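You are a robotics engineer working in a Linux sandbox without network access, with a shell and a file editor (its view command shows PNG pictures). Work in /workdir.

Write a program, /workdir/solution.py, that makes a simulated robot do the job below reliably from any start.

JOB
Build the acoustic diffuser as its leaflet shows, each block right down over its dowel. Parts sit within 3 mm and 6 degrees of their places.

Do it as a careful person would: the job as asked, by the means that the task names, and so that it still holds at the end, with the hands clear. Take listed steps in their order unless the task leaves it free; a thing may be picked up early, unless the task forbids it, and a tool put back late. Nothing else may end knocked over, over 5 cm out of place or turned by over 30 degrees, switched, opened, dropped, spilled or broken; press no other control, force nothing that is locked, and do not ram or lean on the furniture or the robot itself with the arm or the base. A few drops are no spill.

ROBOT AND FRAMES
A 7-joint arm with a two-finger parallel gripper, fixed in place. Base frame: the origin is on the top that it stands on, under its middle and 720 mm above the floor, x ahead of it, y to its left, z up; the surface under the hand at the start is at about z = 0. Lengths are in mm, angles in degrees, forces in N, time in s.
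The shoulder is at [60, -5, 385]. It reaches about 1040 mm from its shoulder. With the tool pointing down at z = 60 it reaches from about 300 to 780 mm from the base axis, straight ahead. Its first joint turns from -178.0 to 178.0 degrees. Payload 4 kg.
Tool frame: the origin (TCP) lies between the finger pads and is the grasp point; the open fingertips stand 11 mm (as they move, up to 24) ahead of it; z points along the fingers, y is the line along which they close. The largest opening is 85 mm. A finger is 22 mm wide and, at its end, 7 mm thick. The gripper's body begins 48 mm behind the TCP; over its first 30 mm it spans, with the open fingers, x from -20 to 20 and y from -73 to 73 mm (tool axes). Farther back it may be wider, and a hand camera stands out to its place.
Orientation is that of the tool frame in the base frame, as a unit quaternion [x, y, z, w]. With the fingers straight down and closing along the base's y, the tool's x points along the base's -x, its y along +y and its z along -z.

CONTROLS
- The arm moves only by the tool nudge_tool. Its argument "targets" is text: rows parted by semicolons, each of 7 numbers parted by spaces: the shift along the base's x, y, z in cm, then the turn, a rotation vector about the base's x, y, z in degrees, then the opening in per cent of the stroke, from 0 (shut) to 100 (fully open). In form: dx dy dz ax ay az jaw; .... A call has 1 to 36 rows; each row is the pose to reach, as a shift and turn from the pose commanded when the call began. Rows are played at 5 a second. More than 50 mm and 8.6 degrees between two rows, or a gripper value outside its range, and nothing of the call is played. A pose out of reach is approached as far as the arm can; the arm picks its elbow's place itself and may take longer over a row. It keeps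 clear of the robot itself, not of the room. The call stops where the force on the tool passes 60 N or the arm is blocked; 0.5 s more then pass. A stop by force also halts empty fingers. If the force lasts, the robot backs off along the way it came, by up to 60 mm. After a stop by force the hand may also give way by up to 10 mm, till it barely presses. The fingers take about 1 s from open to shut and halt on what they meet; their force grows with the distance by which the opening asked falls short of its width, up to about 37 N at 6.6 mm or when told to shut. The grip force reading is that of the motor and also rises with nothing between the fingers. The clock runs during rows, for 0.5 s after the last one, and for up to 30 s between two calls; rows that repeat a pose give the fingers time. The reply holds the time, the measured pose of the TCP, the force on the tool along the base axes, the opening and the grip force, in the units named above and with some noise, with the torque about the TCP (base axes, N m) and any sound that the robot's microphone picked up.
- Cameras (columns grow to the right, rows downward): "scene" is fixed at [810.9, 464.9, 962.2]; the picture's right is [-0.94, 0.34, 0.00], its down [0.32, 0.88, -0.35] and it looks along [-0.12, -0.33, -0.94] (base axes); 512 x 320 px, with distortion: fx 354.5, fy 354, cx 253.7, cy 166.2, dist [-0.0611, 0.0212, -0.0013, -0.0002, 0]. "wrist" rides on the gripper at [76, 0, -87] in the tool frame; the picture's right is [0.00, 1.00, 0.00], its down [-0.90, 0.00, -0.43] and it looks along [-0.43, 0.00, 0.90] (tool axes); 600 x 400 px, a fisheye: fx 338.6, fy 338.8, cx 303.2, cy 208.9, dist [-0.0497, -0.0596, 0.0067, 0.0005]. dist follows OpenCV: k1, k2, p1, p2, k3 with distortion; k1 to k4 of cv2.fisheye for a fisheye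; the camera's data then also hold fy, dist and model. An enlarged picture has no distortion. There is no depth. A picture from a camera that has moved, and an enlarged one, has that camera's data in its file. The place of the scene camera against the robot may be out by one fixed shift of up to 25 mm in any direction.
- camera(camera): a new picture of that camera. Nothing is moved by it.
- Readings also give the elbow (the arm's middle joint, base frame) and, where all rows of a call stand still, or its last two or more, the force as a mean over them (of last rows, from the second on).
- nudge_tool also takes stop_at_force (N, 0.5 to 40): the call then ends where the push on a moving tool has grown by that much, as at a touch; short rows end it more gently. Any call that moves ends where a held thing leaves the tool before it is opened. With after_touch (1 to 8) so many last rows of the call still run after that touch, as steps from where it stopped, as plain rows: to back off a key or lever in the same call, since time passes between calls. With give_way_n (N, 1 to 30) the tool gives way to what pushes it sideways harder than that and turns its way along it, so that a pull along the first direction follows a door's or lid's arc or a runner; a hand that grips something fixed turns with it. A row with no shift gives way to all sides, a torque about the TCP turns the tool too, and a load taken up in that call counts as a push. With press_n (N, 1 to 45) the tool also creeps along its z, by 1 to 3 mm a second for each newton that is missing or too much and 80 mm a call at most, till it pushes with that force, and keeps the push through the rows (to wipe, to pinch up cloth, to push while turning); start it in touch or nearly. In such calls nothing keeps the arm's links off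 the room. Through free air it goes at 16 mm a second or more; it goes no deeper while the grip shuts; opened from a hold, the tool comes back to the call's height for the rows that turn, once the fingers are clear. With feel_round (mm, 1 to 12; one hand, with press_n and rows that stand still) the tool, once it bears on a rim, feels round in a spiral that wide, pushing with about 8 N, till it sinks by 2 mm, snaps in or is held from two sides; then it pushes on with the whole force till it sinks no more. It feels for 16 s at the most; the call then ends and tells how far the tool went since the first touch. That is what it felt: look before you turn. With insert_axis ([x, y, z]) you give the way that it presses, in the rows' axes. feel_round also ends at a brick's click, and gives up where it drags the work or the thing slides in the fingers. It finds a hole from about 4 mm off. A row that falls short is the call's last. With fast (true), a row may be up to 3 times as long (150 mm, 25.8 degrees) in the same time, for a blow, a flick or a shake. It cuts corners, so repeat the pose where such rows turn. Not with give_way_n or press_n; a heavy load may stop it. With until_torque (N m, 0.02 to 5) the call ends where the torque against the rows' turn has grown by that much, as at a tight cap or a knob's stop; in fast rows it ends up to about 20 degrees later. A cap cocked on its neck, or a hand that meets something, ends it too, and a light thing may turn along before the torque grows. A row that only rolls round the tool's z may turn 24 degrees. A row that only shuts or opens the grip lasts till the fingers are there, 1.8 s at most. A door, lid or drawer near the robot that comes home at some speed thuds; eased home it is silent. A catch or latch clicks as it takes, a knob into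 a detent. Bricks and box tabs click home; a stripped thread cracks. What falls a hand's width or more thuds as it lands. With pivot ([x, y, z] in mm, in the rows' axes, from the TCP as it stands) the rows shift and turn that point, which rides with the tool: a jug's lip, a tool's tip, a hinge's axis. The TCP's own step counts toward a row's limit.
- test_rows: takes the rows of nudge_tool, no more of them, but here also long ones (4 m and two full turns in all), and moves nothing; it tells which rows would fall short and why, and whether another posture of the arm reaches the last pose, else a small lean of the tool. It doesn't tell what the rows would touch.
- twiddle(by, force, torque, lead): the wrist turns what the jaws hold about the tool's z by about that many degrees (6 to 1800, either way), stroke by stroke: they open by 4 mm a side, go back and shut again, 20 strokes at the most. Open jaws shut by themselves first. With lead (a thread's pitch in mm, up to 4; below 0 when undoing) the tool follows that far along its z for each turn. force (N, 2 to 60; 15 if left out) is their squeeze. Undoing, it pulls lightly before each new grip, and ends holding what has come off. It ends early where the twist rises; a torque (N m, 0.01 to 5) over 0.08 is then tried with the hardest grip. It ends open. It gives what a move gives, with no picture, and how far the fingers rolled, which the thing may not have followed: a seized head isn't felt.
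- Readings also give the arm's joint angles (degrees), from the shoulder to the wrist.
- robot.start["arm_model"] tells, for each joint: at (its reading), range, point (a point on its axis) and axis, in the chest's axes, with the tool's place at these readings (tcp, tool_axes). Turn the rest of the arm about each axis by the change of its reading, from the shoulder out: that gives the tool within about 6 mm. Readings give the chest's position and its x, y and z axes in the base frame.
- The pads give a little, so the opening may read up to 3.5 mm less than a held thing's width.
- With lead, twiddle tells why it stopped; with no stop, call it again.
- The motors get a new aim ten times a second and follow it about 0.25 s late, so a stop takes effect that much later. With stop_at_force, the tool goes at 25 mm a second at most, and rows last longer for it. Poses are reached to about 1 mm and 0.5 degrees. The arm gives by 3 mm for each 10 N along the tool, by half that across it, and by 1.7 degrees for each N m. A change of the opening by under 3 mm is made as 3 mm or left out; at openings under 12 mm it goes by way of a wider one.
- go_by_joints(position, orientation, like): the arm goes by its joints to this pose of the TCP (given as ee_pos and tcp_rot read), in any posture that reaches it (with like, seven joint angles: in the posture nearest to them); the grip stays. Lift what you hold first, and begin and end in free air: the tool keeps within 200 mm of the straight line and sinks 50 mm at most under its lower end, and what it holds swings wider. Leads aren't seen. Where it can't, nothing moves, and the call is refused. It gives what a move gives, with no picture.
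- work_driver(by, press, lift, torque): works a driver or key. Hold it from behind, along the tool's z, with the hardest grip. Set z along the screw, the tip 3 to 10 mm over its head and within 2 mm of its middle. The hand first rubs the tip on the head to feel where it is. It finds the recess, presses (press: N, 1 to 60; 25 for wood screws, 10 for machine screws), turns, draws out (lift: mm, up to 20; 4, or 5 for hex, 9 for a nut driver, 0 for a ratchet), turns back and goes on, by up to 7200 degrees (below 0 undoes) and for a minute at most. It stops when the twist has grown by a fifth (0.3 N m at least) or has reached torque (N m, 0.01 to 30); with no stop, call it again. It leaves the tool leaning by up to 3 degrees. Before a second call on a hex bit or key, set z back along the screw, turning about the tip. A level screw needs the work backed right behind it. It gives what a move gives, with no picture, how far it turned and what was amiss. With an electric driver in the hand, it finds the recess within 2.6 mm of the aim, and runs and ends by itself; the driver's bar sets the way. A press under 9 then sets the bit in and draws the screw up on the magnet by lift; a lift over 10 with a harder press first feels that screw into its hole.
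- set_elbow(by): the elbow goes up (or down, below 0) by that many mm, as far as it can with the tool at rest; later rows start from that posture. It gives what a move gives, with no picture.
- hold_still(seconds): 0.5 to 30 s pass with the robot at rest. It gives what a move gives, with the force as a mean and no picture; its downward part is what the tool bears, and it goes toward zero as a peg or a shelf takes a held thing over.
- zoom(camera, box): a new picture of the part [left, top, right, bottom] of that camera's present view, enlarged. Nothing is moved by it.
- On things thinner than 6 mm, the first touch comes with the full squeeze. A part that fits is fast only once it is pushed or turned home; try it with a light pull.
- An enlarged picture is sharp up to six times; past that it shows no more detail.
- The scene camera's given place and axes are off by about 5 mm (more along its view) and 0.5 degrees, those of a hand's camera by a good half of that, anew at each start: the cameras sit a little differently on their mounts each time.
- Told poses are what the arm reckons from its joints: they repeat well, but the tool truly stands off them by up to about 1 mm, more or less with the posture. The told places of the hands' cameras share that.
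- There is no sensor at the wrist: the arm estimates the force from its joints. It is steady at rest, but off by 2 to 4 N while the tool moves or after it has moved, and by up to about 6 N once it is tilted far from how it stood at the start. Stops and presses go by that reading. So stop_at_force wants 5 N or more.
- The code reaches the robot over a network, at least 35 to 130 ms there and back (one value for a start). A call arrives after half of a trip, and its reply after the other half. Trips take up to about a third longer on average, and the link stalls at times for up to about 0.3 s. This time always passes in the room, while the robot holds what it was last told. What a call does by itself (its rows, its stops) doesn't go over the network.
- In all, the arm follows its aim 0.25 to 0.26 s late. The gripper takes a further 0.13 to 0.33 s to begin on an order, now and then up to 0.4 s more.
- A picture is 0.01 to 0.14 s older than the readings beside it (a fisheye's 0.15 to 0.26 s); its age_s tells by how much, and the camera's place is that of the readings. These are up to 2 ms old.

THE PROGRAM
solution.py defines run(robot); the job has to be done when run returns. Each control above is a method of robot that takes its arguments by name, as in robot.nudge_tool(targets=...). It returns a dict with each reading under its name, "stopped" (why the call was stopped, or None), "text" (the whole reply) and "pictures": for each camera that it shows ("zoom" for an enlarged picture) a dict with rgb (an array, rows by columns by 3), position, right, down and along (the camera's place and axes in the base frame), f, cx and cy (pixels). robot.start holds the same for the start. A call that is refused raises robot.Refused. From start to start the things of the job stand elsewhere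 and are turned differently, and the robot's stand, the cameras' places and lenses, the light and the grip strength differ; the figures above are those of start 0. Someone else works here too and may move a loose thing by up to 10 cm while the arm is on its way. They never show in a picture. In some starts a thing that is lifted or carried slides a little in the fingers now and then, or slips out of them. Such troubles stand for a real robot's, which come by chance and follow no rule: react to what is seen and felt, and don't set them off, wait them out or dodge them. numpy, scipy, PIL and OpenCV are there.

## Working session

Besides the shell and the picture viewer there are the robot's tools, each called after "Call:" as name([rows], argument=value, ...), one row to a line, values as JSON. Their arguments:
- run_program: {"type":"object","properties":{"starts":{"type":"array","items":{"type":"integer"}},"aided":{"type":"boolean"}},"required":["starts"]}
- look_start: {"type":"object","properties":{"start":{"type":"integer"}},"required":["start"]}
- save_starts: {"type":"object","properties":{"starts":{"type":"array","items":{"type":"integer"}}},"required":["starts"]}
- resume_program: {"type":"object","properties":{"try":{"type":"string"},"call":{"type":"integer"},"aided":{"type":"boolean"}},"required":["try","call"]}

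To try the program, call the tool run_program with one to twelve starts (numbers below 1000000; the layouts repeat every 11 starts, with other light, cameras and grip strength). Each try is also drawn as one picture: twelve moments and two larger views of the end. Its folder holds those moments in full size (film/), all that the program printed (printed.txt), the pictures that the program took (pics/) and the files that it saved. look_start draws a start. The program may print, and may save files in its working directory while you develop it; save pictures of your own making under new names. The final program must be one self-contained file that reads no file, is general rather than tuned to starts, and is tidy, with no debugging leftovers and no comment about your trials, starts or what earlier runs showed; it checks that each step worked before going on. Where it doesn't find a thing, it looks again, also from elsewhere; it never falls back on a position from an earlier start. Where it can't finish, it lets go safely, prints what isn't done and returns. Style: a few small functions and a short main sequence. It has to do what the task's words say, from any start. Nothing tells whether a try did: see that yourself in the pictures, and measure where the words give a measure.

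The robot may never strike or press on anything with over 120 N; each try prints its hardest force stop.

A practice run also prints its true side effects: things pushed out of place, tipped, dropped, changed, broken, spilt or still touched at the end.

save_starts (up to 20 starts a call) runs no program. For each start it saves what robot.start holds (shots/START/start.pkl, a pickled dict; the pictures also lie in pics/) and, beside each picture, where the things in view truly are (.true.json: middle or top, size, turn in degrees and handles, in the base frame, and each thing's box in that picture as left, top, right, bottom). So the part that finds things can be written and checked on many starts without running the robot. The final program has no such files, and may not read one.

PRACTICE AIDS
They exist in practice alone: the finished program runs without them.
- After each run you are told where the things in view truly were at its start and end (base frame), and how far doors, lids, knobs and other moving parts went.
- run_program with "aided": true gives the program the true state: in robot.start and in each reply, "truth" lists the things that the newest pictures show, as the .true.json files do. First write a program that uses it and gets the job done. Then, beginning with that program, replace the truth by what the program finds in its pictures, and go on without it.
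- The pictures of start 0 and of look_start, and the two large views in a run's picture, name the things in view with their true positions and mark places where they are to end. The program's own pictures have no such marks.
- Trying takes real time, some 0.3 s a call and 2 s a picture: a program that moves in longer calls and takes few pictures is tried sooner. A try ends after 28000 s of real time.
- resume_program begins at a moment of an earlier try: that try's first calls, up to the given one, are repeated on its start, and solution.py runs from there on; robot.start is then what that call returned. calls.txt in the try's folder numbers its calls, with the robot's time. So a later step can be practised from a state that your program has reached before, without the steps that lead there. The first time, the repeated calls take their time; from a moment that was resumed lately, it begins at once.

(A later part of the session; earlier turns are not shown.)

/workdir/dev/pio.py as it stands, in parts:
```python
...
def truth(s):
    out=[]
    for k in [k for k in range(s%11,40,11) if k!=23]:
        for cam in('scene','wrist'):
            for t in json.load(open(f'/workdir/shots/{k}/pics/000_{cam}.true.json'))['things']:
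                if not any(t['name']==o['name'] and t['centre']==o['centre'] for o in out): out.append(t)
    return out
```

```bash
cd /workdir; ls; ls src dev runs; wc -l src/*; cat dev/build.sh; cat src/a_head.py
```

```text
dev
pics
runs
shots
solution.py
src
start0
tmp
dev:
build.sh
core.py
lib0.py
mont.py
pio.py

runs:
002_start0
002_start1
002_start2
002_start3
002_start4
002_start5
002_start7
002_start8
003_start2
003_start7
004_start7
005_start7
006_start7
007_start1
009_start7

src:
a_head.py
b_vision.py
c_arm.py
  234 src/a_head.py
  276 src/b_vision.py
  114 src/c_arm.py
  624 total
#!/bin/bash
# usage: build.sh [extra files]
cd /workdir; cat src/[a-z]_*.py "$@" > solution.py; python3 -m py_compile solution.py
"""Build the acoustic diffuser: read the leaflet's plan, then set each block over its dowel.

Things are found by colour and measured by fitting their edges in enlarged pictures.
Lengths are in mm, angles in degrees and forces in N; poses are 4 x 4 matrices.
"""
import itertools
from functools import cached_property

import cv2
import numpy as np
from scipy import ndimage
from scipy.optimize import least_squares
from scipy.spatial.transform import Rotation

# The kit. The kinds of block are listed in the order of the leaflet's steps.
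HEIGHTS = {"short": 30.0, "low": 55.0, "medium": 80.0, "tall": 105.0}
SIDE, PITCH, ROUNDING = 38.0, 39.0, 0.8
FLOOR, RIM, DOWEL_TOP = 20.0, 28.0, 34.0
CELLS = [(column, row) for row in range(3) for column in range(4)]

# The robot.
SHOULDER = np.array([60.0, 0.0, 385.0])
UPPER_ARM, FOREARM, HAND = 421.0, 314.0, 310.0
PICK_OPENING, RELEASE_OPENING = 54.0, 47.0
GRIP_DEPTH = 19.5
LEANS = (0, 8, 15, 20, 25, 30, 35)

# How far a fit may leave its first guess: shifts along, then turns about, the thing's own axes.
ON_TABLE = (10, 10, 1.0, 0.3, 0.3, 10)
IN_HAND = (5, 1.0, 5, 0.4, 3, 0.6)
FREE = (10, 10, 10, 3, 3, 10)

UP = np.array([0.0, 0.0, 1.0])


class Trouble(Exception):
    """A step did not work out."""


# ---------------------------------------------------------------- geometry

def pose(position=(0, 0, 0), turn=(0, 0, 0)):
    """A pose from a position and either a rotation vector or a rotation matrix."""
    matrix = np.eye(4)
    matrix[:3, :3] = turn if np.ndim(turn) == 2 else Rotation.from_rotvec(turn, degrees=True).as_matrix()
    matrix[:3, 3] = position
    return matrix


def spin(angle):
    return pose(turn=(0, 0, angle))


def raised(place, by):
    return pose((0, 0, by)) @ place


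def turn_of(matrix):
    return Rotation.from_matrix(matrix[:3, :3]).as_rotvec(degrees=True)


def apply(matrix, points):
    return np.atleast_2d(points) @ matrix[..., :3, :3].swapaxes(-1, -2) + matrix[..., None, :3, 3]


def unit(vectors):
    return vectors / (np.linalg.norm(vectors, axis=-1, keepdims=True) + 1e-12)


def wrap(angle, period=360.0):
    return (angle + period / 2) % period - period / 2


def bearing(vector):
    return np.degrees(np.arctan2(vector[1], vector[0]))


def towards(angle):
    return spin(angle)[:3, 0]


def apart(a, b):
    """The horizontal distance between two poses."""
    return np.linalg.norm(a[:2, 3] - b[:2, 3])


def lattice(*axes):
    return np.array(list(itertools.product(*axes)), float)


def span(reach, step):
    return np.arange(-reach, reach + step / 2, step)


def box(low, high):
    """A solid box, as the matrix that maps the cube from -1 to 1 onto it."""
    return pose(np.add(low, high) / 2, np.diag(np.abs(np.subtract(high, low)) / 2))


def corners(boxes):
    return apply(boxes, lattice((-1, 1), (-1, 1), (-1, 1))).reshape(-1, 3)


def grown(boxes, by):
    boxes = boxes.copy()
    boxes[:, :3, :3] *= 1 + by / np.linalg.norm(boxes[:, :3, :3], axis=1, keepdims=True)
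    return boxes


def hidden(points, eye, boxes):
    """For each point, whether a box stands between it and the eye."""
    inverse = np.linalg.inv(boxes)
    start = apply(inverse, points)
    way = apply(inverse, eye) - start + 1e-9
    near, far = (-1 - start) / way, (1 - start) / way
    enter, leave = np.minimum(near, far).max(-1), np.maximum(near, far).min(-1)
    return ((leave > np.maximum(enter, 0)) & (enter < 1)).any(0)


def gap(these, those):
    """The least separation between two sets of boxes; below 0 where they overlap."""
    a, b = np.broadcast_arrays(these[:, None, :3].swapaxes(2, 3), those[None, :, :3].swapaxes(2, 3))
    crossed = np.cross(a[:, :, :3, None], b[:, :, None, :3]).reshape(len(these), len(those), 9, 3)
    axes = unit(np.concatenate([a[:, :, :3], b[:, :, :3], crossed + 1e-6], axis=2))
    extents = np.concatenate([a[:, :, 3:] - b[:, :, 3:], a[:, :, :3], b[:, :, :3]], axis=2)
    along = np.abs(axes @ extents.swapaxes(2, 3))
    return (along[..., 0] - along[..., 1:].sum(-1)).max(-1).min()


# ---------------------------------------------------------------- shapes

def edge(start, end, face_a, face_b, rounding=ROUNDING, step=3.0):
    """Samples along an edge: place, direction, the normals of its two faces, and its rounding."""
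    length = np.linalg.norm(np.subtract(end, start))
    way = np.subtract(end, start) / length
    places = start + np.linspace(2, length - 2, int(length / step))[:, None] * way
    return np.hstack([places, np.tile([*way, *face_a, *face_b, rounding], (len(places), 1))])


def ring(x, y, z, side, facing=UP, **options):
    """The four edges of a level rectangle; their side faces look out (side 1), in (-1) or are none (0)."""
    points = np.array([(x[0], y[0], z), (x[1], y[0], z), (x[1], y[1], z), (x[0], y[1], z)], float)
    return [edge(a, b, facing, side * unit(np.cross(b - a, UP)) if side else facing, **options)
            for a, b in zip(points, np.roll(points, -1, axis=0))]


def cell_centre(cell):
    """A dowel's foot in the board's frame, whose -y side bears the label."""
    return np.array([(cell[0] - 1.5) * PITCH, (cell[1] - 1) * PITCH + 8, FLOOR])


def block_shape(height):
    """Solids and edges of a block; its origin is the mouth of its hole."""
    half = SIDE / 2
    sides = (-half, half)
    edges = ring(sides, sides, height, 1) + ring(sides, sides, 0, 1, -UP)
    edges += [edge((x, y, 0), (x, y, height), (x / half, 0, 0), (0, y / half, 0)) for x in sides for y in sides]
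    return np.array([box((-half, -half, 0), (half, half, height))]), np.vstack(edges)


def board_shape():
    solids = [box((-92.5, -81, 0), (92.5, 81, FLOOR))]
    solids += [box((x, -65, FLOOR), (x + 14, 81, RIM)) for x in (-92.5, 78.5)]
    solids += [box((-92.5, y, FLOOR), (92.5, y + 14, RIM)) for y in (-65, 67)]
    edges = ring((-92.5, 92.5), (-65, 81), RIM, 1, step=4) + ring((-78.5, 78.5), (-51, 67), RIM, -1, step=4)
    edges += [line for i, line in enumerate(ring((-92.5, 92.5), (-81, -66), FLOOR, 1, step=4)) if i != 2]
    for cell in CELLS:
        foot = cell_centre(cell)
        solids.append(box(foot - (4, 4, 0), foot + (4, 4, DOWEL_TOP - FLOOR)))
        edges += [[*(foot + 2.5 * towards(angle) + (DOWEL_TOP - FLOOR + 0.01) * UP), *towards(angle + 90), *UP, *UP, 0]
                  for angle in range(0, 360, 45)]
    return np.array(solids), np.vstack(edges)


SHEET = pose((0, -96.0, 4.0), (60, 0, 0))
PLAN = SHEET @ pose((127.0, 64.0, 0), np.diag((0.64, 0.64, 0)))


def leaflet_shape():
    """A sheet that leans on a stand; the plan on it is the board, drawn smaller."""
    solids = [SHEET @ box((-210, 0, -4), (210, 302, 0)), box((-170, -15, 0), (170, 97, 130))]
    lines = ring((-210, 210), (0, 302), 0, 0, rounding=0, step=8)
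    drawn = ring((-92.5, 92.5), (-81, 81), 0, 0, rounding=0, step=6)
    drawn += [edge((x, -50, 0), (x, 66, 0), UP, UP, 0, 6) for x in span(78, PITCH)]
    drawn += [edge((-78, y, 0), (78, y, 0), UP, UP, 0, 6) for y in span(58.5, PITCH) + 8]
    edges = np.vstack(lines + drawn)
    count = sum(map(len, lines))
    edges[:count, :3], edges[count:, :3] = apply(SHEET, edges[:count, :3]), apply(PLAN, edges[count:, :3])
    edges[:, 3:12] = (edges[:, 3:12].reshape(-1, 3) @ SHEET[:3, :3].T).reshape(-1, 9)
    return np.array(solids), edges


SHAPES = {"board": board_shape(), "leaflet": leaflet_shape(),
          **{kind: block_shape(height) for kind, height in HEIGHTS.items()}}
TABLE = np.array([box((-2000, -2000, -50), (2000, 2000, 0))])


def fingertip(opening):
    """How far the fingertips stand ahead of the TCP."""
    return np.sqrt(57.5 ** 2 - (opening / 2 - 5.7) ** 2) - 33


def finger_boxes(opening):
    pad, tip = opening / 2, fingertip(opening)
    parts = [((-11, pad, tip - 38), (11, pad + 7.5, tip)), ((-9, pad, tip - 38), (9, pad + 15, tip - 8)),
             ((-15, pad, tip - 58), (15, pad + 32, tip - 37)), ((-20, 10, -85), (20, 60 + 0.3 * pad, tip - 52))]
    return np.array([box(np.multiply(low, (1, side, 1)), np.multiply(high, (1, side, 1)))
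                     for low, high in parts for side in (-1, 1)] + [box((-20, -40, -85), (20, 40, -63))])


WRIST_BOXES = np.array([box((-39, -42, -145), (39, 42, -75)), box((-56, -24, -130), (-30, 24, -80)),
                        box((30, -16, -120), (98, 16, -80)), box((0, -47, -190), (80, 47, -145)),
                        box((-47, -47, -355), (47, 47, -135))])


class Thing:
    """A board, leaflet or block at a pose in the base frame."""

    def __init__(self, kind, place):
        self.kind, self.pose = kind, place

    @property
    def boxes(self):
        return self.pose @ SHAPES[self.kind][0]

    @property
    def middle(self):
        return self.boxes[0, :3, 3]


def boxes_of(things):
    return np.concatenate([thing.boxes for thing in things] + [np.empty((0, 4, 4))])
```

```bash
cd /workdir; cat src/b_vision.py
```

```text
# ---------------------------------------------------------------- pictures

class Picture:
    """An enlarged (pinhole) picture, with the parts of the hand that stand in its view."""

    def __init__(self, data, mount=np.eye(4), hand=np.empty((0, 4, 4))):
        self.rgb = np.float32(data["rgb"])
        self.focus, self.centre = data["f"], np.array([data["cx"], data["cy"]])
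        axes = Rotation.from_matrix(np.column_stack([data["right"], data["down"], data["along"]]))
        self.told = pose(data["position"], axes.as_matrix())
        self.pose, self.hand = self.told @ mount, hand

    @property
    def eye(self):
        return self.pose[:3, 3]

    def project(self, points):
        local = (points - self.eye) @ self.pose[:3, :3]
        return self.centre + self.focus * local[..., :2] / np.maximum(local[..., 2:], 1e-3)

    def rays(self, pixels):
        return np.insert((pixels - self.centre) / self.focus, 2, 1, axis=-1) @ self.pose[:3, :3].T

    def shows(self, points, boxes):
        pixels = self.project(points)
        inside = ((pixels > 3) & (pixels < np.array(self.rgb.shape[1::-1]) - 4)).all(-1)
        return inside & ~hidden(points, self.eye, np.concatenate([self.hand, boxes]))

    def read(self, layer, points):
        """A layer's values where the points are seen; 0 outside the picture."""
        pixels = np.rint(self.project(points)).clip(-1, layer.shape[1::-1]).astype(int) + 1
        padded = cv2.copyMakeBorder(layer, 1, 1, 1, 1, cv2.BORDER_CONSTANT, value=0)
        return padded[pixels[..., 1], pixels[..., 0]]

    @cached_property
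    def smooth(self):
        return cv2.GaussianBlur(self.rgb, (0, 0), 0.7)

    @cached_property
    def slopes(self):
        """The products xx, xy and yy of the colour gradient, levelled so that faint edges count too."""
        dx, dy = (cv2.Sobel(self.smooth, -1, *order) / 8 for order in ((1, 0), (0, 1)))
        products = np.dstack([(dx * dx).sum(2), (dx * dy).sum(2), (dy * dy).sum(2)])
        return products / (products[..., :1] + products[..., 2:] + 60)

    @cached_property
    def colours(self):
        """Masks of the kit's colours, judged against the picture's own greys."""
        log = np.log(self.smooth + 4)
        red, yellow, light = log[..., 0] - log[..., 1], log[..., 1] - log[..., 2], log.mean(2)
        grey = (np.abs(red - 0.05) < 0.13) & (np.abs(yellow - 0.08) < 0.16) & (light > np.log(60))
        red, yellow, light = (layer - np.median(layer[grey] if grey.any() else layer) for layer in (red, yellow, light))
        glaring = (self.smooth[..., 0] > 245) & (yellow > 0.15) & (red < 0.3)
        wood = ((red > 0.07) & (yellow > 0.16) & (yellow > 1.45 * red) & (red < 0.4)) | glaring
        warm = (red > 0.12) & ~wood
        orange = warm & (red > 0.3) & (yellow + 0.45 * light > 0.3)
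        label = warm & (red > 0.25) & (yellow < 0.45 * red)
        masks = {"short": wood, "low": red < -0.3, "medium": orange, "label": label,
                 "tall": warm & ~orange & ~label & (light < -0.05),
                 "grey": (np.abs(red) < 0.1) & (np.abs(yellow) < 0.17) & (light > -1)}
        masks["block"] = np.any([masks[kind] for kind in HEIGHTS], axis=0)
        return {name: np.float32(mask) for name, mask in masks.items()}


# ---------------------------------------------------------------- fitting

def outline(thing, picture, others):
    """The thing's edge samples that face the camera: points, normals in the picture, weights, and which are seen."""
    solids, edges = SHAPES[thing.kind]
    places, ways, face_a, face_b, rounding = np.split(edges, (3, 6, 9, 12), axis=1)
    eye = apply(np.linalg.inv(thing.pose), picture.eye)
    sight = unit(eye - places)
    facing = np.array([(face_a * sight).sum(1), (face_b * sight).sum(1)])
    crease = facing.min(0) > 0
    sideways = unit(np.cross(ways, sight))
    sideways *= np.sign((sideways * (face_a + face_b)).sum(1, keepdims=True))
    bulge = np.where(crease[:, None], unit(face_a + face_b), sideways)
    front = (facing.max(0) > 0.02) & ~hidden(places, eye, grown(solids, -0.5))
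    points = apply(thing.pose, (places + rounding * (bulge - face_a - face_b))[front])
    along = unit(picture.project(points + 0.1 * ways[front] @ thing.pose[:3, :3].T) - picture.project(points))
    weights = np.where(crease & (rounding[:, 0] > 0), 0.4, 1.0)[front]
    seen = picture.shows(points, grown(boxes_of(others), -0.3))
    return points[seen], along[seen][:, ::-1] * (1, -1), weights[seen], seen


def nearest_edges(picture, pixels, normals, reach):
    """How far along its normal each pixel lies from a colour edge, and whether there is one."""
    steps = span(reach + 1, 0.5)
    lines = pixels[:, None] + steps[:, None] * normals[:, None]
    beside = normals[:, None, ::-1] * (1, -1)
    profile = sum(cv2.remap(picture.smooth, np.float32(lines + shift * beside), None, cv2.INTER_CUBIC,
                            borderMode=cv2.BORDER_REPLICATE) for shift in (-2, -1, 0, 1, 2)) / 5
    slope = np.linalg.norm(profile[:, 2:] - profile[:, :-2], axis=2)
    before, here, after = slope[:, :-2], slope[:, 1:-1], slope[:, 2:]
    merit = np.where((here > before) & (here >= after), here * np.exp(-(steps[2:-2] / reach) ** 2), 0)
    best = np.arange(len(pixels)), merit.argmax(1)
    fraction = 0.25 * (before[best] - after[best]) / (before[best] - 2 * here[best] + after[best] - 1e-9)
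    return steps[2:-2][best[1]] + fraction.clip(-0.5, 0.5), merit[best] > 3


def search(thing, picture, others, turns, shifts, step):
    """Move the thing by the turn and the shift (own axes) that lay its edges best on the picture's."""
    scale = picture.focus / np.linalg.norm(thing.middle - picture.eye)
    slopes = cv2.GaussianBlur(picture.slopes, (0, 0), max(0.5, 0.4 * step * scale))
    offsets = shifts @ thing.pose[:3, :3].T
    found = [(0.0, thing.pose)]
    for turn in turns:
        trial = Thing(thing.kind, thing.pose @ turn)
        points, normals, _, _ = outline(trial, picture, others)
        nx, ny = normals.T
        across = np.column_stack([nx * nx - 0.3 * ny * ny, 2.6 * nx * ny, ny * ny - 0.3 * nx * nx])
        merits = (picture.read(slopes, points + offsets[:, None]) * across).sum((1, 2)) / (len(points) + 10)
        found.append((merits.max(), pose(offsets[merits.argmax()]) @ trial.pose))
    thing.pose = max(found, key=lambda entry: entry[0])[1]


def refine(thing, picture, others, slack):
    """Fit the thing's pose to the picture's edges; gives the shares of its edges that match and that are seen."""
    guess, stiffness = thing.pose, 1 / np.square(slack)
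    for reach in (5, 4, 3, 2.5, 2.5):
        points, normals, weights, seen = outline(thing, picture, others)
        if len(points) < 12:
            return 0.0, 0.0
        pixels = picture.project(points)
        offsets, found = nearest_edges(picture, pixels, normals, reach)
        size = (points - picture.eye) @ picture.pose[:3, 2] / picture.focus
        tilt = ((pixels - picture.centre) * normals).sum(1) / picture.focus
        pull = np.column_stack([normals, -tilt]) @ picture.pose[:3, :3].T @ thing.pose[:3, :3]
        slopes = np.hstack([pull, np.radians(np.cross(apply(np.linalg.inv(thing.pose), points), pull))])
        drift = np.linalg.inv(guess) @ thing.pose
        drift, change = np.r_[drift[:3, 3], turn_of(drift)], np.zeros(6)
        for softness in (reach / 2, reach / 4, reach / 5):
            misfit = offsets - slopes @ change / size
            trust = found * weights / (0.2 + 0.1 * size ** 2) / (1 + (misfit / softness) ** 2) ** 2
            change = np.linalg.solve((slopes.T * trust) @ slopes + np.diag(stiffness),
                                     (slopes.T * trust) @ (offsets * size) - stiffness * drift)
        thing.pose = thing.pose @ pose(change[:3], change[3:])
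    return np.mean(found & (np.abs(misfit) < 0.7 + 0.2 / size)), seen.mean()


def settle(thing, picture, others, reach, angle, step=1.5, slack=ON_TABLE):
    """Fit a thing that stands within reach and angle of its pose."""
    radius = np.linalg.norm(SHAPES[thing.kind][0][0, :2, :2])
    turns = [spin(turn) for turn in span(angle, angle / np.ceil(np.radians(angle) * radius / step / 1.5))]
    search(thing, picture, others, turns, lattice(span(reach, step), span(reach, step), [0]), step)
    return refine(thing, picture, others, slack)


def colour_match(block, picture, others):
    """How far the block's faces show its colour, and its surroundings do not."""
    solid = block.boxes[0]
    faces = apply(solid, np.vstack([np.roll(lattice(span(0.6, 0.6), span(0.6, 0.6), (-1, 1)), axis, 1)
                                    for axis in range(3)]))
    faces = faces[picture.shows(faces, grown(boxes_of([block, *others]), -0.5))]
    around = corners(grown(block.boxes, 5))
    around = around[picture.shows(around, boxes_of([block, *others]))]
    mask = picture.colours[block.kind]
    inside = picture.read(mask, faces).sum() / max(len(faces), 4)
    return inside - 0.5 * picture.read(mask, around).sum() / max(len(around), 2)


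# ---------------------------------------------------------------- finding

def ground(centre, reach, step):
    """A grid of points on the table, as rows by columns by 3."""
    x, y = np.meshgrid(span(reach, step) + centre[0], span(reach, step) + centre[1])
    return np.dstack([x, y, np.zeros_like(x)])


def stencil(points, weights, step):
    """A filter kernel that sums a ground map at the given points."""
    cells = np.rint(points[:, :2] / step).astype(int)
    reach = np.abs(cells).max()
    kernel = np.zeros((2 * reach + 1, 2 * reach + 1), np.float32)
    np.add.at(kernel, (cells[:, 1] + reach, cells[:, 0] + reach), weights)
    return kernel


def guess_board(picture, centre, reach):
    """The pose, up to a half turn, of the best board-sized patch of wood on the grey table, and its merit."""
    step = 4.0
    grid, colours = ground(centre, reach, step), picture.colours
    solid = np.minimum(*(picture.read(colours["block"] + colours["label"], grid + z * UP) for z in (2, FLOOR)))
    wood = picture.read(colours["short"], grid + RIM * UP)
    points = lattice(span(112, step), span(100, step), [0])
    beyond = (np.abs(points[:, :2]) - (92.5, 81)).max(1)
    inner, rim, outer = beyond < 0, (beyond < 0) & (beyond > -24), beyond > 2
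    found = []
    for angle in range(0, 180, 4):
        turned = apply(spin(angle), points)
        merit = cv2.filter2D(solid, -1, stencil(turned, 0.5 * inner / inner.sum() - outer / outer.sum(), step))
        merit += cv2.filter2D(wood, -1, stencil(turned, 0.5 * rim / rim.sum(), step))
        found.append((merit.max(), pose(grid.reshape(-1, 3)[merit.argmax()], (0, 0, angle))))
    return max(found, key=lambda entry: entry[0])


def fit_board(picture, guess, others, reach=10, angle=6):
    """The board near a guess, turned so that its label is on its -y side, or None."""
    found = []
    for flip in (0, 180):
        board = Thing("board", guess @ spin(flip))
        match, seen = settle(board, picture, others, reach, angle, 2.0)
        found.append((match, seen, board))
    match, seen, board = max(found, key=lambda entry: entry[0])
    return board if match > 0.6 and seen > 0.35 else None


def guess_blocks(picture, kind, centre):
    """Places where an upright block of this kind would fill its colour's patch."""
    grid, height = ground(centre, 540, 3.0), HEIGHTS[kind]
    filled = np.min([picture.read(picture.colours[name], grid + z * UP)
                     for name, z in (("block", 3), (kind, 0.6 * height), (kind, height - 1))], axis=0)
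    merit = cv2.GaussianBlur(filled, (0, 0), 3.5) - 0.6 * cv2.blur(filled, (35, 35))
    peaks = (merit == cv2.dilate(merit, np.ones((9, 9)))) & (merit > 0.42)
    return grid[peaks][np.argsort(-merit[peaks])][:12]


def block_merit(block, picture, others, reach, angle):
    """Fit a block; gives how well the picture bears it out (0 to 1), or None if too little of it is seen."""
    match, seen = settle(block, picture, others, reach, angle)
    return min(match, colour_match(block, picture, others)) if seen > 0.5 else None


def plan_points(cells, x=(0,), y=(0,)):
    """Points of the plan's cells in the leaflet's frame."""
    return apply(PLAN, np.array([cell_centre(cell) + offset for cell in cells for offset in lattice(x, y, [0])]))


def guess_leaflet(picture):
    """The leaflet's pose that lays its plan best over the picture's colours, trying each teal patch as each cell."""
    colours = picture.colours
    labels, count = ndimage.label(cv2.erode(colours["low"], np.ones((3, 3))))
    if not count:
        return None
    patches = np.array(ndimage.center_of_mass(labels > 0, labels, range(1, count + 1)))[:, ::-1]
    rays, cells = picture.rays(patches)[:40], plan_points(CELLS)
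    spots = picture.eye + rays[:, None] * ((cells[:, 2] - picture.eye[2]) / rays[:, 2:])[..., None]
    frame = apply(PLAN, np.vstack([lattice((-85, 85), span(70, 35), [0]), lattice(span(40, 40), (-58, 74), [0])]))
    margin = apply(PLAN, np.vstack([lattice((-102, 102), span(70, 35), [0]), lattice(span(60, 30), [-90], [0])]))
    found = []
    for angle in range(0, 360, 3):
        origins = (spots - apply(spin(angle), cells)).reshape(-1, 1, 3)
        merit = sum(picture.read(colours[name], origins + apply(spin(angle), points)).mean(1)
                    for name, points in (("short", frame), ("grey", margin)))
        merit += sum(picture.read(colours[kind], origins + apply(spin(angle), cells)).sum(1).clip(0, 3) / 6
                     for kind in HEIGHTS)
        merit *= (picture.eye - origins[:, 0]) @ towards(angle - 90) > 0
        found.append((merit.max(), pose(origins[merit.argmax(), 0], (0, 0, angle))))
    merit, place = max(found, key=lambda entry: entry[0])
    return Thing("leaflet", place) if merit > 2.8 else None


def plan_votes(leaflet, picture, others):
    """For each cell of the plan and each kind of block, the share of the cell seen in that kind's colour."""
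    points = apply(leaflet.pose, plan_points(CELLS, span(10, 10), span(10, 10)))
    seen = picture.shows(points, grown(boxes_of(others), 3))
    return np.array([(picture.read(picture.colours[kind], points) * seen).reshape(len(CELLS), -1).mean(1)
                     for kind in HEIGHTS]).T


def fit_mount(sightings):
    """The hand camera's true pose in its told one that makes views of the board agree, and their misfit."""
    points = corners(SHAPES["board"][0][:1])
    seen = [apply(np.linalg.inv(picture.pose) @ board.pose, points) for picture, board in sightings]
    first = sightings[0][1].pose

    def misfits(x):
        mount, board = pose(x[:3], x[3:6]), pose((first[0, 3] + x[6], first[1, 3] + x[7], x[8]), x[9:])
        placed = apply(board @ spin(bearing(first[:, 0])), points)
        errors = [apply(picture.told @ mount, local) - placed for (picture, _), local in zip(sightings, seen)]
        return np.r_[np.ravel(errors) / 1.5, x / (4, 4, 4, 0.5, 0.5, 0.5, 100, 100, 0.3, 0.1, 0.1, 100)]

    fit = least_squares(misfits, np.zeros(12), loss="soft_l1")
    return pose(fit.x[:3], fit.x[3:6]), 1.5 * np.abs(fit.fun[:-12]).max()
```

```bash
cd /workdir; cat src/c_arm.py; cat dev/pio.py; cat dev/mont.py
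```

```text
# ---------------------------------------------------------------- the arm

def tool_pose(position, heading, lean):
    """The fingers point down, leaning towards the heading, which is also the camera's side."""
    return pose(position) @ spin(heading) @ pose(turn=(0, -lean, 0)) @ pose(turn=(180, 0, 0))


def stance(tool):
    """A tool pose's heading and lean."""
    heading = bearing(tool[:3, 1]) + 90
    return heading, np.degrees(np.arctan2(tool[:3, 2] @ towards(heading), -tool[2, 2]))


def azimuth(position):
    return bearing(position[:2] - SHOULDER[:2])


def roll(tool):
    """The heading as seen from the shoulder; the last joint stands at about this angle."""
    return wrap(stance(tool)[0] - azimuth(tool[:3, 3]))


def wrist_and_elbow(tool):
    wrist = tool[:3, 3] - HAND * tool[:3, 2]
    line, length = unit(wrist - SHOULDER), np.linalg.norm(wrist - SHOULDER)
    along = min((UPPER_ARM ** 2 - FOREARM ** 2 + length ** 2) / (2 * length), UPPER_ARM)
    return wrist, SHOULDER + along * line + np.sqrt(UPPER_ARM ** 2 - along ** 2) * unit(UP - line[2] * line)


def reach_margin(tool):
    """About how many mm the pose lies within the arm's easy reach."""
    wrist, elbow = wrist_and_elbow(tool)
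    stretch = np.linalg.norm(wrist - SHOULDER)
    bend = np.degrees(np.arccos(unit(wrist - elbow) @ tool[:3, 2]))
    return min(722 - stretch, stretch - 280, 4 * (112 - bend))


def within_reach(tool):
    """The pose, drawn towards the middle of the arm's range as far as is needed."""
    outward = towards(azimuth(tool[:3, 3]))
    sign = np.sign(480 - (wrist_and_elbow(tool)[0] - SHOULDER) @ outward)
    for _ in range(80):
        if reach_margin(tool) > 0:
            break
        tool = pose(5 * sign * outward) @ tool
    return tool


def arm_boxes(tool, opening):
    wrist, elbow = wrist_and_elbow(tool)
    way = unit(elbow - wrist)
    side = unit(np.cross(way, UP + 1e-3))
    forearm = pose(wrist, np.column_stack([side, np.cross(way, side), way])) @ box((-50, -50, 0), (50, 50, FOREARM))
    return np.concatenate([tool @ finger_boxes(opening), tool @ WRIST_BOXES, [forearm]])


def straight(start, end, step):
    """Poses along a straight line, at most one step and one row's turn apart."""
    shift, turn = end[:3, 3] - start[:3, 3], turn_of(end @ np.linalg.inv(start))
    count = int(max(np.linalg.norm(shift) / step, np.linalg.norm(turn) / 7)) + 1
    return [pose(start[:3, 3] + t * shift, pose(turn=t * turn)[:3, :3] @ start[:3, :3])
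            for t in np.arange(1, count + 1) / count]


class Arm:
    """The robot's controls, in terms of poses in the base frame."""

    def __init__(self, robot):
        self.robot, self.lens = robot, robot.start["pictures"]["wrist"]
        self.jaw, self.aim, self.mount = robot.start["opening"], None, np.eye(4)
        self.take(robot.start)
        self.camera = np.linalg.inv(self.pose) @ Picture(self.lens).told

    def take(self, reply):
        """Note a reply's readings. The aim is kept within the play that the arm leaves around it."""
        self.pose = pose(reply["ee_pos"], Rotation.from_quat(reply["tcp_rot"]).as_matrix())
        self.opening, self.force, self.stopped = reply["opening"], np.array(reply["force"]), reply["stopped"]
        self.last_joint, self.elbow = reply["joint angles"][6], np.array(reply["elbow"])
        aim = self.pose if self.aim is None else self.aim
        turn = pose(turn=turn_of(aim @ np.linalg.inv(self.pose)).clip(-0.35, 0.35))
        self.aim = pose(self.pose[:3, 3] + (aim - self.pose)[:3, 3].clip(-0.8, 0.8), (turn @ self.pose)[:3, :3])

    def follow(self, poses, **options):
        """Play the poses as rows; tells whether the last one was reached without a stop."""
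        for first in range(0, len(poses), 36):
            batch = poses[first:first + 36]
            rows = [[*(row - self.aim)[:3, 3] / 10, *turn_of(row @ np.linalg.inv(self.aim)), min(self.jaw / 0.85, 100)]
                    for row in batch]
            reply = self.robot.nudge_tool(targets="; ".join(" ".join(f"{v:.4f}" for v in row) for row in rows), **options)
            self.aim = batch[-1]
            self.take(reply)
            if self.stopped or np.linalg.norm((batch[-1] - self.pose)[:3, 3]) > 8:
                return False
        return True

    def glide(self, target, step=30.0, **options):
        return self.follow(straight(self.aim, target, step) + [target], **options)

    def grip(self, opening):
        self.jaw = opening
        self.follow([self.aim])

    def look(self, points):
        """An enlarged picture from the hand camera that takes in the points as far as it can."""
        local = unit(apply(np.linalg.inv(self.pose @ self.camera), points))
        pixels = (self.lens["cx"], self.lens["cy"]) + self.lens["f"] * np.arccos(local[:, 2:]) * unit(local[:, :2])
        rows, columns = self.lens["rgb"].shape[:2]
        limits = np.array([(columns - rows) / 2, 0]), np.array([(columns + rows) / 2, rows])
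        low, high = (pixels.min(0) - 8).clip(limits[0], limits[1] - 100), pixels.max(0) + 8
        high = high.clip(low + 100, limits[1])
        data = self.robot.zoom(camera="wrist", box=[int(v) for v in (*low, *high)])["pictures"]["zoom"]
        return Picture(data, self.mount, grown(self.pose @ finger_boxes(self.opening), -0.5))


import json,cv2,numpy as np
def load(f):
    d=json.load(open(f[:-4]+'.json'))
    p={k:(np.array(v) if isinstance(v,list) else v) for k,v in d.items()}
    p['rgb']=cv2.imread(f)[...,::-1].copy(); return p
def proj(p,X):
    d=X-p['position']; z=d@p['along']
    return np.stack([p['cx']+p['f']*(d@p['right'])/z,p['cy']+p['f']*(d@p['down'])/z],-1)
import pickle
def shot(s,cam):
    """start picture as a pinhole picture"""
    p=dict(pickle.load(open(f'/workdir/shots/{s}/start.pkl','rb'))['pictures'][cam])
    K=np.array([[p['f'],0,p['cx']],[0,p['fy'],p['cy']],[0,0,1]])
    if p['model']=='fisheye':
        N=np.array([[320,0,300],[0,320,300],[0,0,1.]]); m=cv2.fisheye.initUndistortRectifyMap(K,np.array(p['dist']),np.eye(3),N,(600,600),cv2.CV_32FC1)
    else:
        N=K.copy(); N[1,1]=N[0,0]; m=cv2.initUndistortRectifyMap(K,np.array(p['dist']),np.eye(3),N,p['rgb'].shape[1::-1],cv2.CV_32FC1)
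    p['rgb']=cv2.remap(p['rgb'],*m,cv2.INTER_LINEAR); p['f'],p['cx'],p['cy']=N[0,0],N[0,2],N[1,2]
    return p
def truth(s):
    out=[]
    for k in [k for k in range(s%11,40,11) if k!=23]:
        for cam in('scene','wrist'):
            for t in json.load(open(f'/workdir/shots/{k}/pics/000_{cam}.true.json'))['things']:
                if not any(t['name']==o['name'] and t['centre']==o['centre'] for o in out): out.append(t)
    return out
import sys,cv2,numpy as np
def mont(fs,out,n=3,h=500):
    ims=[]
    for f in fs:
        a=cv2.imread(f) if isinstance(f,str) else f
        s=h/a.shape[0]; a=cv2.resize(a,None,fx=s,fy=s,interpolation=cv2.INTER_AREA if s<1 else cv2.INTER_CUBIC)
        if isinstance(f,str): cv2.putText(a,f.split('/')[-1][:-4],(5,18),0,0.6,(0,255,255),2)
        ims.append(a)
    rows=[np.hstack(ims[i:i+n]) for i in range(0,len(ims),n)]
    w=max(r.shape[1] for r in rows)
    cv2.imwrite(out,np.vstack([np.pad(r,((0,0),(0,w-r.shape[1]),(0,0))) for r in rows]))
if __name__=='__main__': mont(sys.argv[3:],'/workdir/tmp/a.png',int(sys.argv[1]),int(sys.argv[2]))
```

View /workdir/start0/pics/000_scene.png

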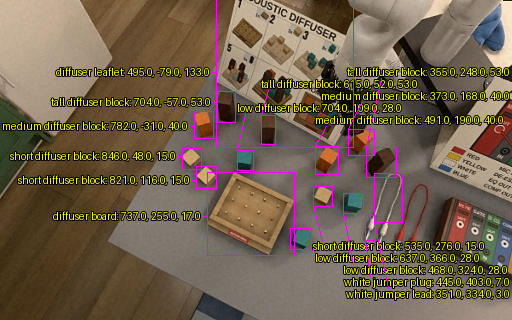

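```bash
cd /workdir; cat > tmp/lay.py <<'E'
import sys; sys.path.insert(0,'dev')
from pio import *
for s in range(11):
    T=truth(s)
    print('--',s)
    print('  ',' | '.join(f"{t['name'][:14]} {t.get('centre',t.get('top'))} {t.get('yaw')}" for t in T if 'block' not in t['name'])[:600])
    print('  ',' '.join(f"{t['size'][2]}@{t['centre'][0]},{t['centre'][1]}/{t['yaw']}" for t in T if 'block' in t['name']))
E
python3 tmp/lay.py; python3 -c "import matplotlib; print(matplotlib.__version__)"
```

```text
-- 0
   diffuser board [737.0, 255.0, 17.0] 134.0 | diffuser leafl [495.0, -79.0, 133.0] 128.0 | white jumper p [445.0, 403.0, 7.0] 135.0 | white jumper l [351.0, 334.0, 3.0] None | white jumper p [420.0, 428.0, 7.0] 135.0 | red jumper plu [387.0, 461.0, 7.0] 135.0 | red jumper plu [362.0, 486.0, 7.0] 135.0
   30.0@821.0,116.0/118.0 30.0@535.0,276.0/-139.0 30.0@846.0,48.0/115.0 55.0@637.0,366.0/48.0 55.0@704.0,109.0/151.0 55.0@468.0,324.0/148.0 80.0@491.0,190.0/-54.0 80.0@782.0,-31.0/-92.0 80.0@373.0,168.0/22.0 105.0@615.0,52.0/159.0 105.0@355.0,248.0/-175.0 105.0@704.0,-57.0/148.0
-- 1
   diffuser board [649.0, 157.0, 17.0] 46.0 | diffuser leafl [485.0, -122.0, 133.0] 136.0 | white jumper p [445.0, 403.0, 7.0] 135.0 | white jumper l [351.0, 334.0, 3.0] None
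   30.0@804.0,203.0/-31.0 30.0@686.0,318.0/164.0 30.0@856.0,74.0/173.0 55.0@528.0,228.0/175.0 55.0@750.0,38.0/-47.0 55.0@457.0,318.0/99.0 80.0@508.0,89.0/127.0 80.0@793.0,-60.0/-95.0 80.0@397.0,272.0/11.0 105.0@685.0,-21.0/168.0 105.0@343.0,104.0/-87.0 105.0@712.0,-127.0/120.0
-- 2
   diffuser board [734.0, 226.0, 17.0] 49.0 | white jumper l [351.0, 334.0, 3.0] None | diffuser leafl [477.0, -63.0, 133.0] 130.0 | white jumper p [445.0, 403.0, 7.0] 135.0
   30.0@686.0,25.0/-34.0 30.0@645.0,353.0/-18.0 30.0@877.0,-5.0/146.0 55.0@593.0,443.0/-91.0 55.0@723.0,-30.0/126.0 55.0@501.0,363.0/-134.0 80.0@552.0,286.0/101.0 80.0@809.0,-36.0/132.0 80.0@464.0,217.0/178.0 105.0@621.0,77.0/128.0 105.0@369.0,263.0/-53.0 105.0@768.0,-113.0/-126.0 105.0@768.0,-112.0/-126.0
-- 3
   diffuser board [637.0, 147.0, 17.0] 134.0 | diffuser leafl [466.0, -40.0, 133.0] 137.0 | white jumper p [445.0, 403.0, 7.0] 135.0 | white jumper l [351.0, 334.0, 3.0] None | white jumper p [420.0, 428.0, 7.0] 135.0
   30.0@764.0,202.0/156.0 30.0@733.0,293.0/-34.0 30.0@841.0,121.0/163.0 55.0@747.0,429.0/126.0 55.0@734.0,30.0/89.0 55.0@455.0,204.0/158.0 80.0@542.0,284.0/137.0 80.0@786.0,-25.0/142.0 80.0@506.0,239.0/138.0 105.0@673.0,-18.0/166.0 105.0@389.0,275.0/116.0 105.0@725.0,-87.0/124.0
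-- 4
   diffuser board [602.0, 112.0, 17.0] 57.0 | diffuser leafl [432.0, -70.0, 133.0] 135.0 | white jumper l [351.0, 334.0, 3.0] None | white jumper p [445.0, 403.0, 7.0] 135.0
   30.0@804.0,110.0/124.0 30.0@694.0,279.0/-55.0 30.0@855.0,-5.0/117.0 55.0@670.0,354.0/153.0 55.0@746.0,31.0/120.0 55.0@511.0,373.0/155.0 80.0@554.0,272.0/147.0 80.0@773.0,-63.0/-101.0 80.0@468.0,175.0/148.0 105.0@648.0,-61.0/133.0 105.0@382.0,257.0/-83.0 105.0@700.0,-33.0/136.0
-- 5
   diffuser board [669.0, -359.0, 17.0] -89.0 | diffuser leafl [269.0, -397.0, 133.0] 87.0 | red jumper plu [599.0, 88.0, 7.0] 90.0 | red jumper plu [599.0, 52.0, 7.0] 90.0 | red jumper lea [484.0, 70.0, 3.0] None | white jumper l [485.0, -12.0, 3.0] None
   30.0@595.0,-502.0/101.0 30.0@631.0,-130.0/166.0 30.0@676.0,-518.0/92.0 55.0@491.0,-225.0/97.0 55.0@429.0,-426.0/110.0 55.0@569.0,-83.0/92.0 80.0@591.0,-211.0/114.0 80.0@553.0,-573.0/4.0 80.0@461.0,-328.0/28.0 105.0@478.0,-497.0/102.0 105.0@466.0,-75.0/-108.0 105.0@437.0,-603.0/129.0 30.0@595.0,-501.0/101.0 30.0@632.0,-129.0/166.0 55.0@491.0,-224.0/97.0 80.0@591.0,-210.0/114.0 80.0@553.0,-572.0/4.0 105.0@478.0,-496.0/102.0 105.0@466.0,-74.0/-108.0
-- 6
   diffuser board [636.0, 178.0, 17.0] 50.0 | voice chain ch [328.0, -441.0, 133.0] -135.0 | red jumper lea [315.0, -131.0, 3.0] None | white jumper l [373.0, -73.0, 3.0] None | diffuser leafl [775.0, 24.0, 133.0] -137.0 | white jumper p [304.0, 21.0, 7.0] -135.0
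   30.0@532.0,362.0/-163.0 30.0@406.0,315.0/-112.0 30.0@616.0,376.0/-142.0 55.0@355.0,75.0/-112.0 55.0@679.0,333.0/-126.0 55.0@418.0,26.0/-168.0 80.0@421.0,227.0/-129.0 80.0@774.0,378.0/70.0 80.0@531.0,50.0/148.0 105.0@740.0,286.0/-129.0 105.0@484.0,-35.0/48.0 105.0@775.0,239.0/-140.0 55.0@678.0,333.0/-126.0 80.0@773.0,378.0/70.0 105.0@740.0,287.0/-129.0 105.0@484.0,-34.0/48.0
-- 7
   diffuser board [612.0, 119.0, 17.0] 151.0 | diffuser leafl [424.0, -54.0, 133.0] 135.0
   30.0@797.0,230.0/150.0 30.0@596.0,354.0/-38.0 30.0@801.0,-24.0/-10.0 55.0@514.0,344.0/-129.0 55.0@759.0,29.0/65.0 55.0@453.0,310.0/128.0 80.0@677.0,277.0/159.0 80.0@736.0,-113.0/98.0 80.0@479.0,212.0/-70.0 105.0@649.0,-77.0/126.0 105.0@414.0,254.0/-10.0 105.0@702.0,-15.0/-175.0
-- 8
   diffuser board [679.0, 166.0, 17.0] 45.0 | diffuser leafl [423.0, -59.0, 133.0] 136.0 | white jumper p [445.0, 403.0, 7.0] 135.0 | white jumper l [351.0, 334.0, 3.0] None | white jumper p [420.0, 428.0, 7.0] 135.0
   30.0@847.0,81.0/144.0 30.0@703.0,334.0/-167.0 30.0@833.0,-28.0/100.0 55.0@605.0,418.0/70.0 55.0@729.0,19.0/-121.0 55.0@537.0,376.0/156.0 80.0@479.0,112.0/158.0 80.0@749.0,-59.0/123.0 80.0@519.0,258.0/120.0 105.0@639.0,-43.0/155.0 105.0@366.0,198.0/162.0 105.0@721.0,-121.0/136.0
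-- 9
   diffuser board [705.0, 221.0, 17.0] 59.0 | white jumper l [351.0, 334.0, 3.0] None | red jumper lea [293.0, 392.0, 3.0] None | white jumper p [445.0, 403.0, 7.0] 135.0 | diffuser leafl [468.0, -99.0, 133.0] 137.0
   30.0@690.0,21.0/142.0 30.0@532.0,316.0/145.0 30.0@844.0,80.0/104.0 55.0@489.0,367.0/155.0 55.0@589.0,62.0/129.0 55.0@436.0,322.0/-53.0 80.0@502.0,221.0/113.0 80.0@788.0,-28.0/125.0 80.0@488.0,112.0/-122.0 105.0@720.0,-68.0/147.0 105.0@343.0,154.0/-24.0 105.0@751.0,-139.0/-170.0
-- 10
   diffuser board [539.0, 238.0, 17.0] -151.0 | white jumper l [373.0, -73.0, 3.0] None | white jumper p [304.0, 21.0, 7.0] -135.0 | white jumper p [279.0, -5.0, 7.0] -135.0
   30.0@609.0,408.0/-140.0 30.0@417.0,125.0/131.0 30.0@583.0,465.0/-121.0 55.0@346.0,101.0/-128.0 55.0@702.0,333.0/-32.0 55.0@441.0,64.0/-151.0 80.0@604.0,89.0/-142.0 80.0@750.0,388.0/-96.0 80.0@555.0,21.0/154.0 105.0@716.0,162.0/-146.0 105.0@483.0,2.0/111.0 105.0@779.0,315.0/-149.0 80.0@555.0,22.0/154.0 105.0@779.0,316.0/-149.0Traceback (most recent call last):
  File "<string>", line 1, in <module>
    import matplotlib; print(matplotlib.__version__)
    ^^^^^^^^^^^^^^^^^
ModuleNotFoundError: No module named 'matplotlib'
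```

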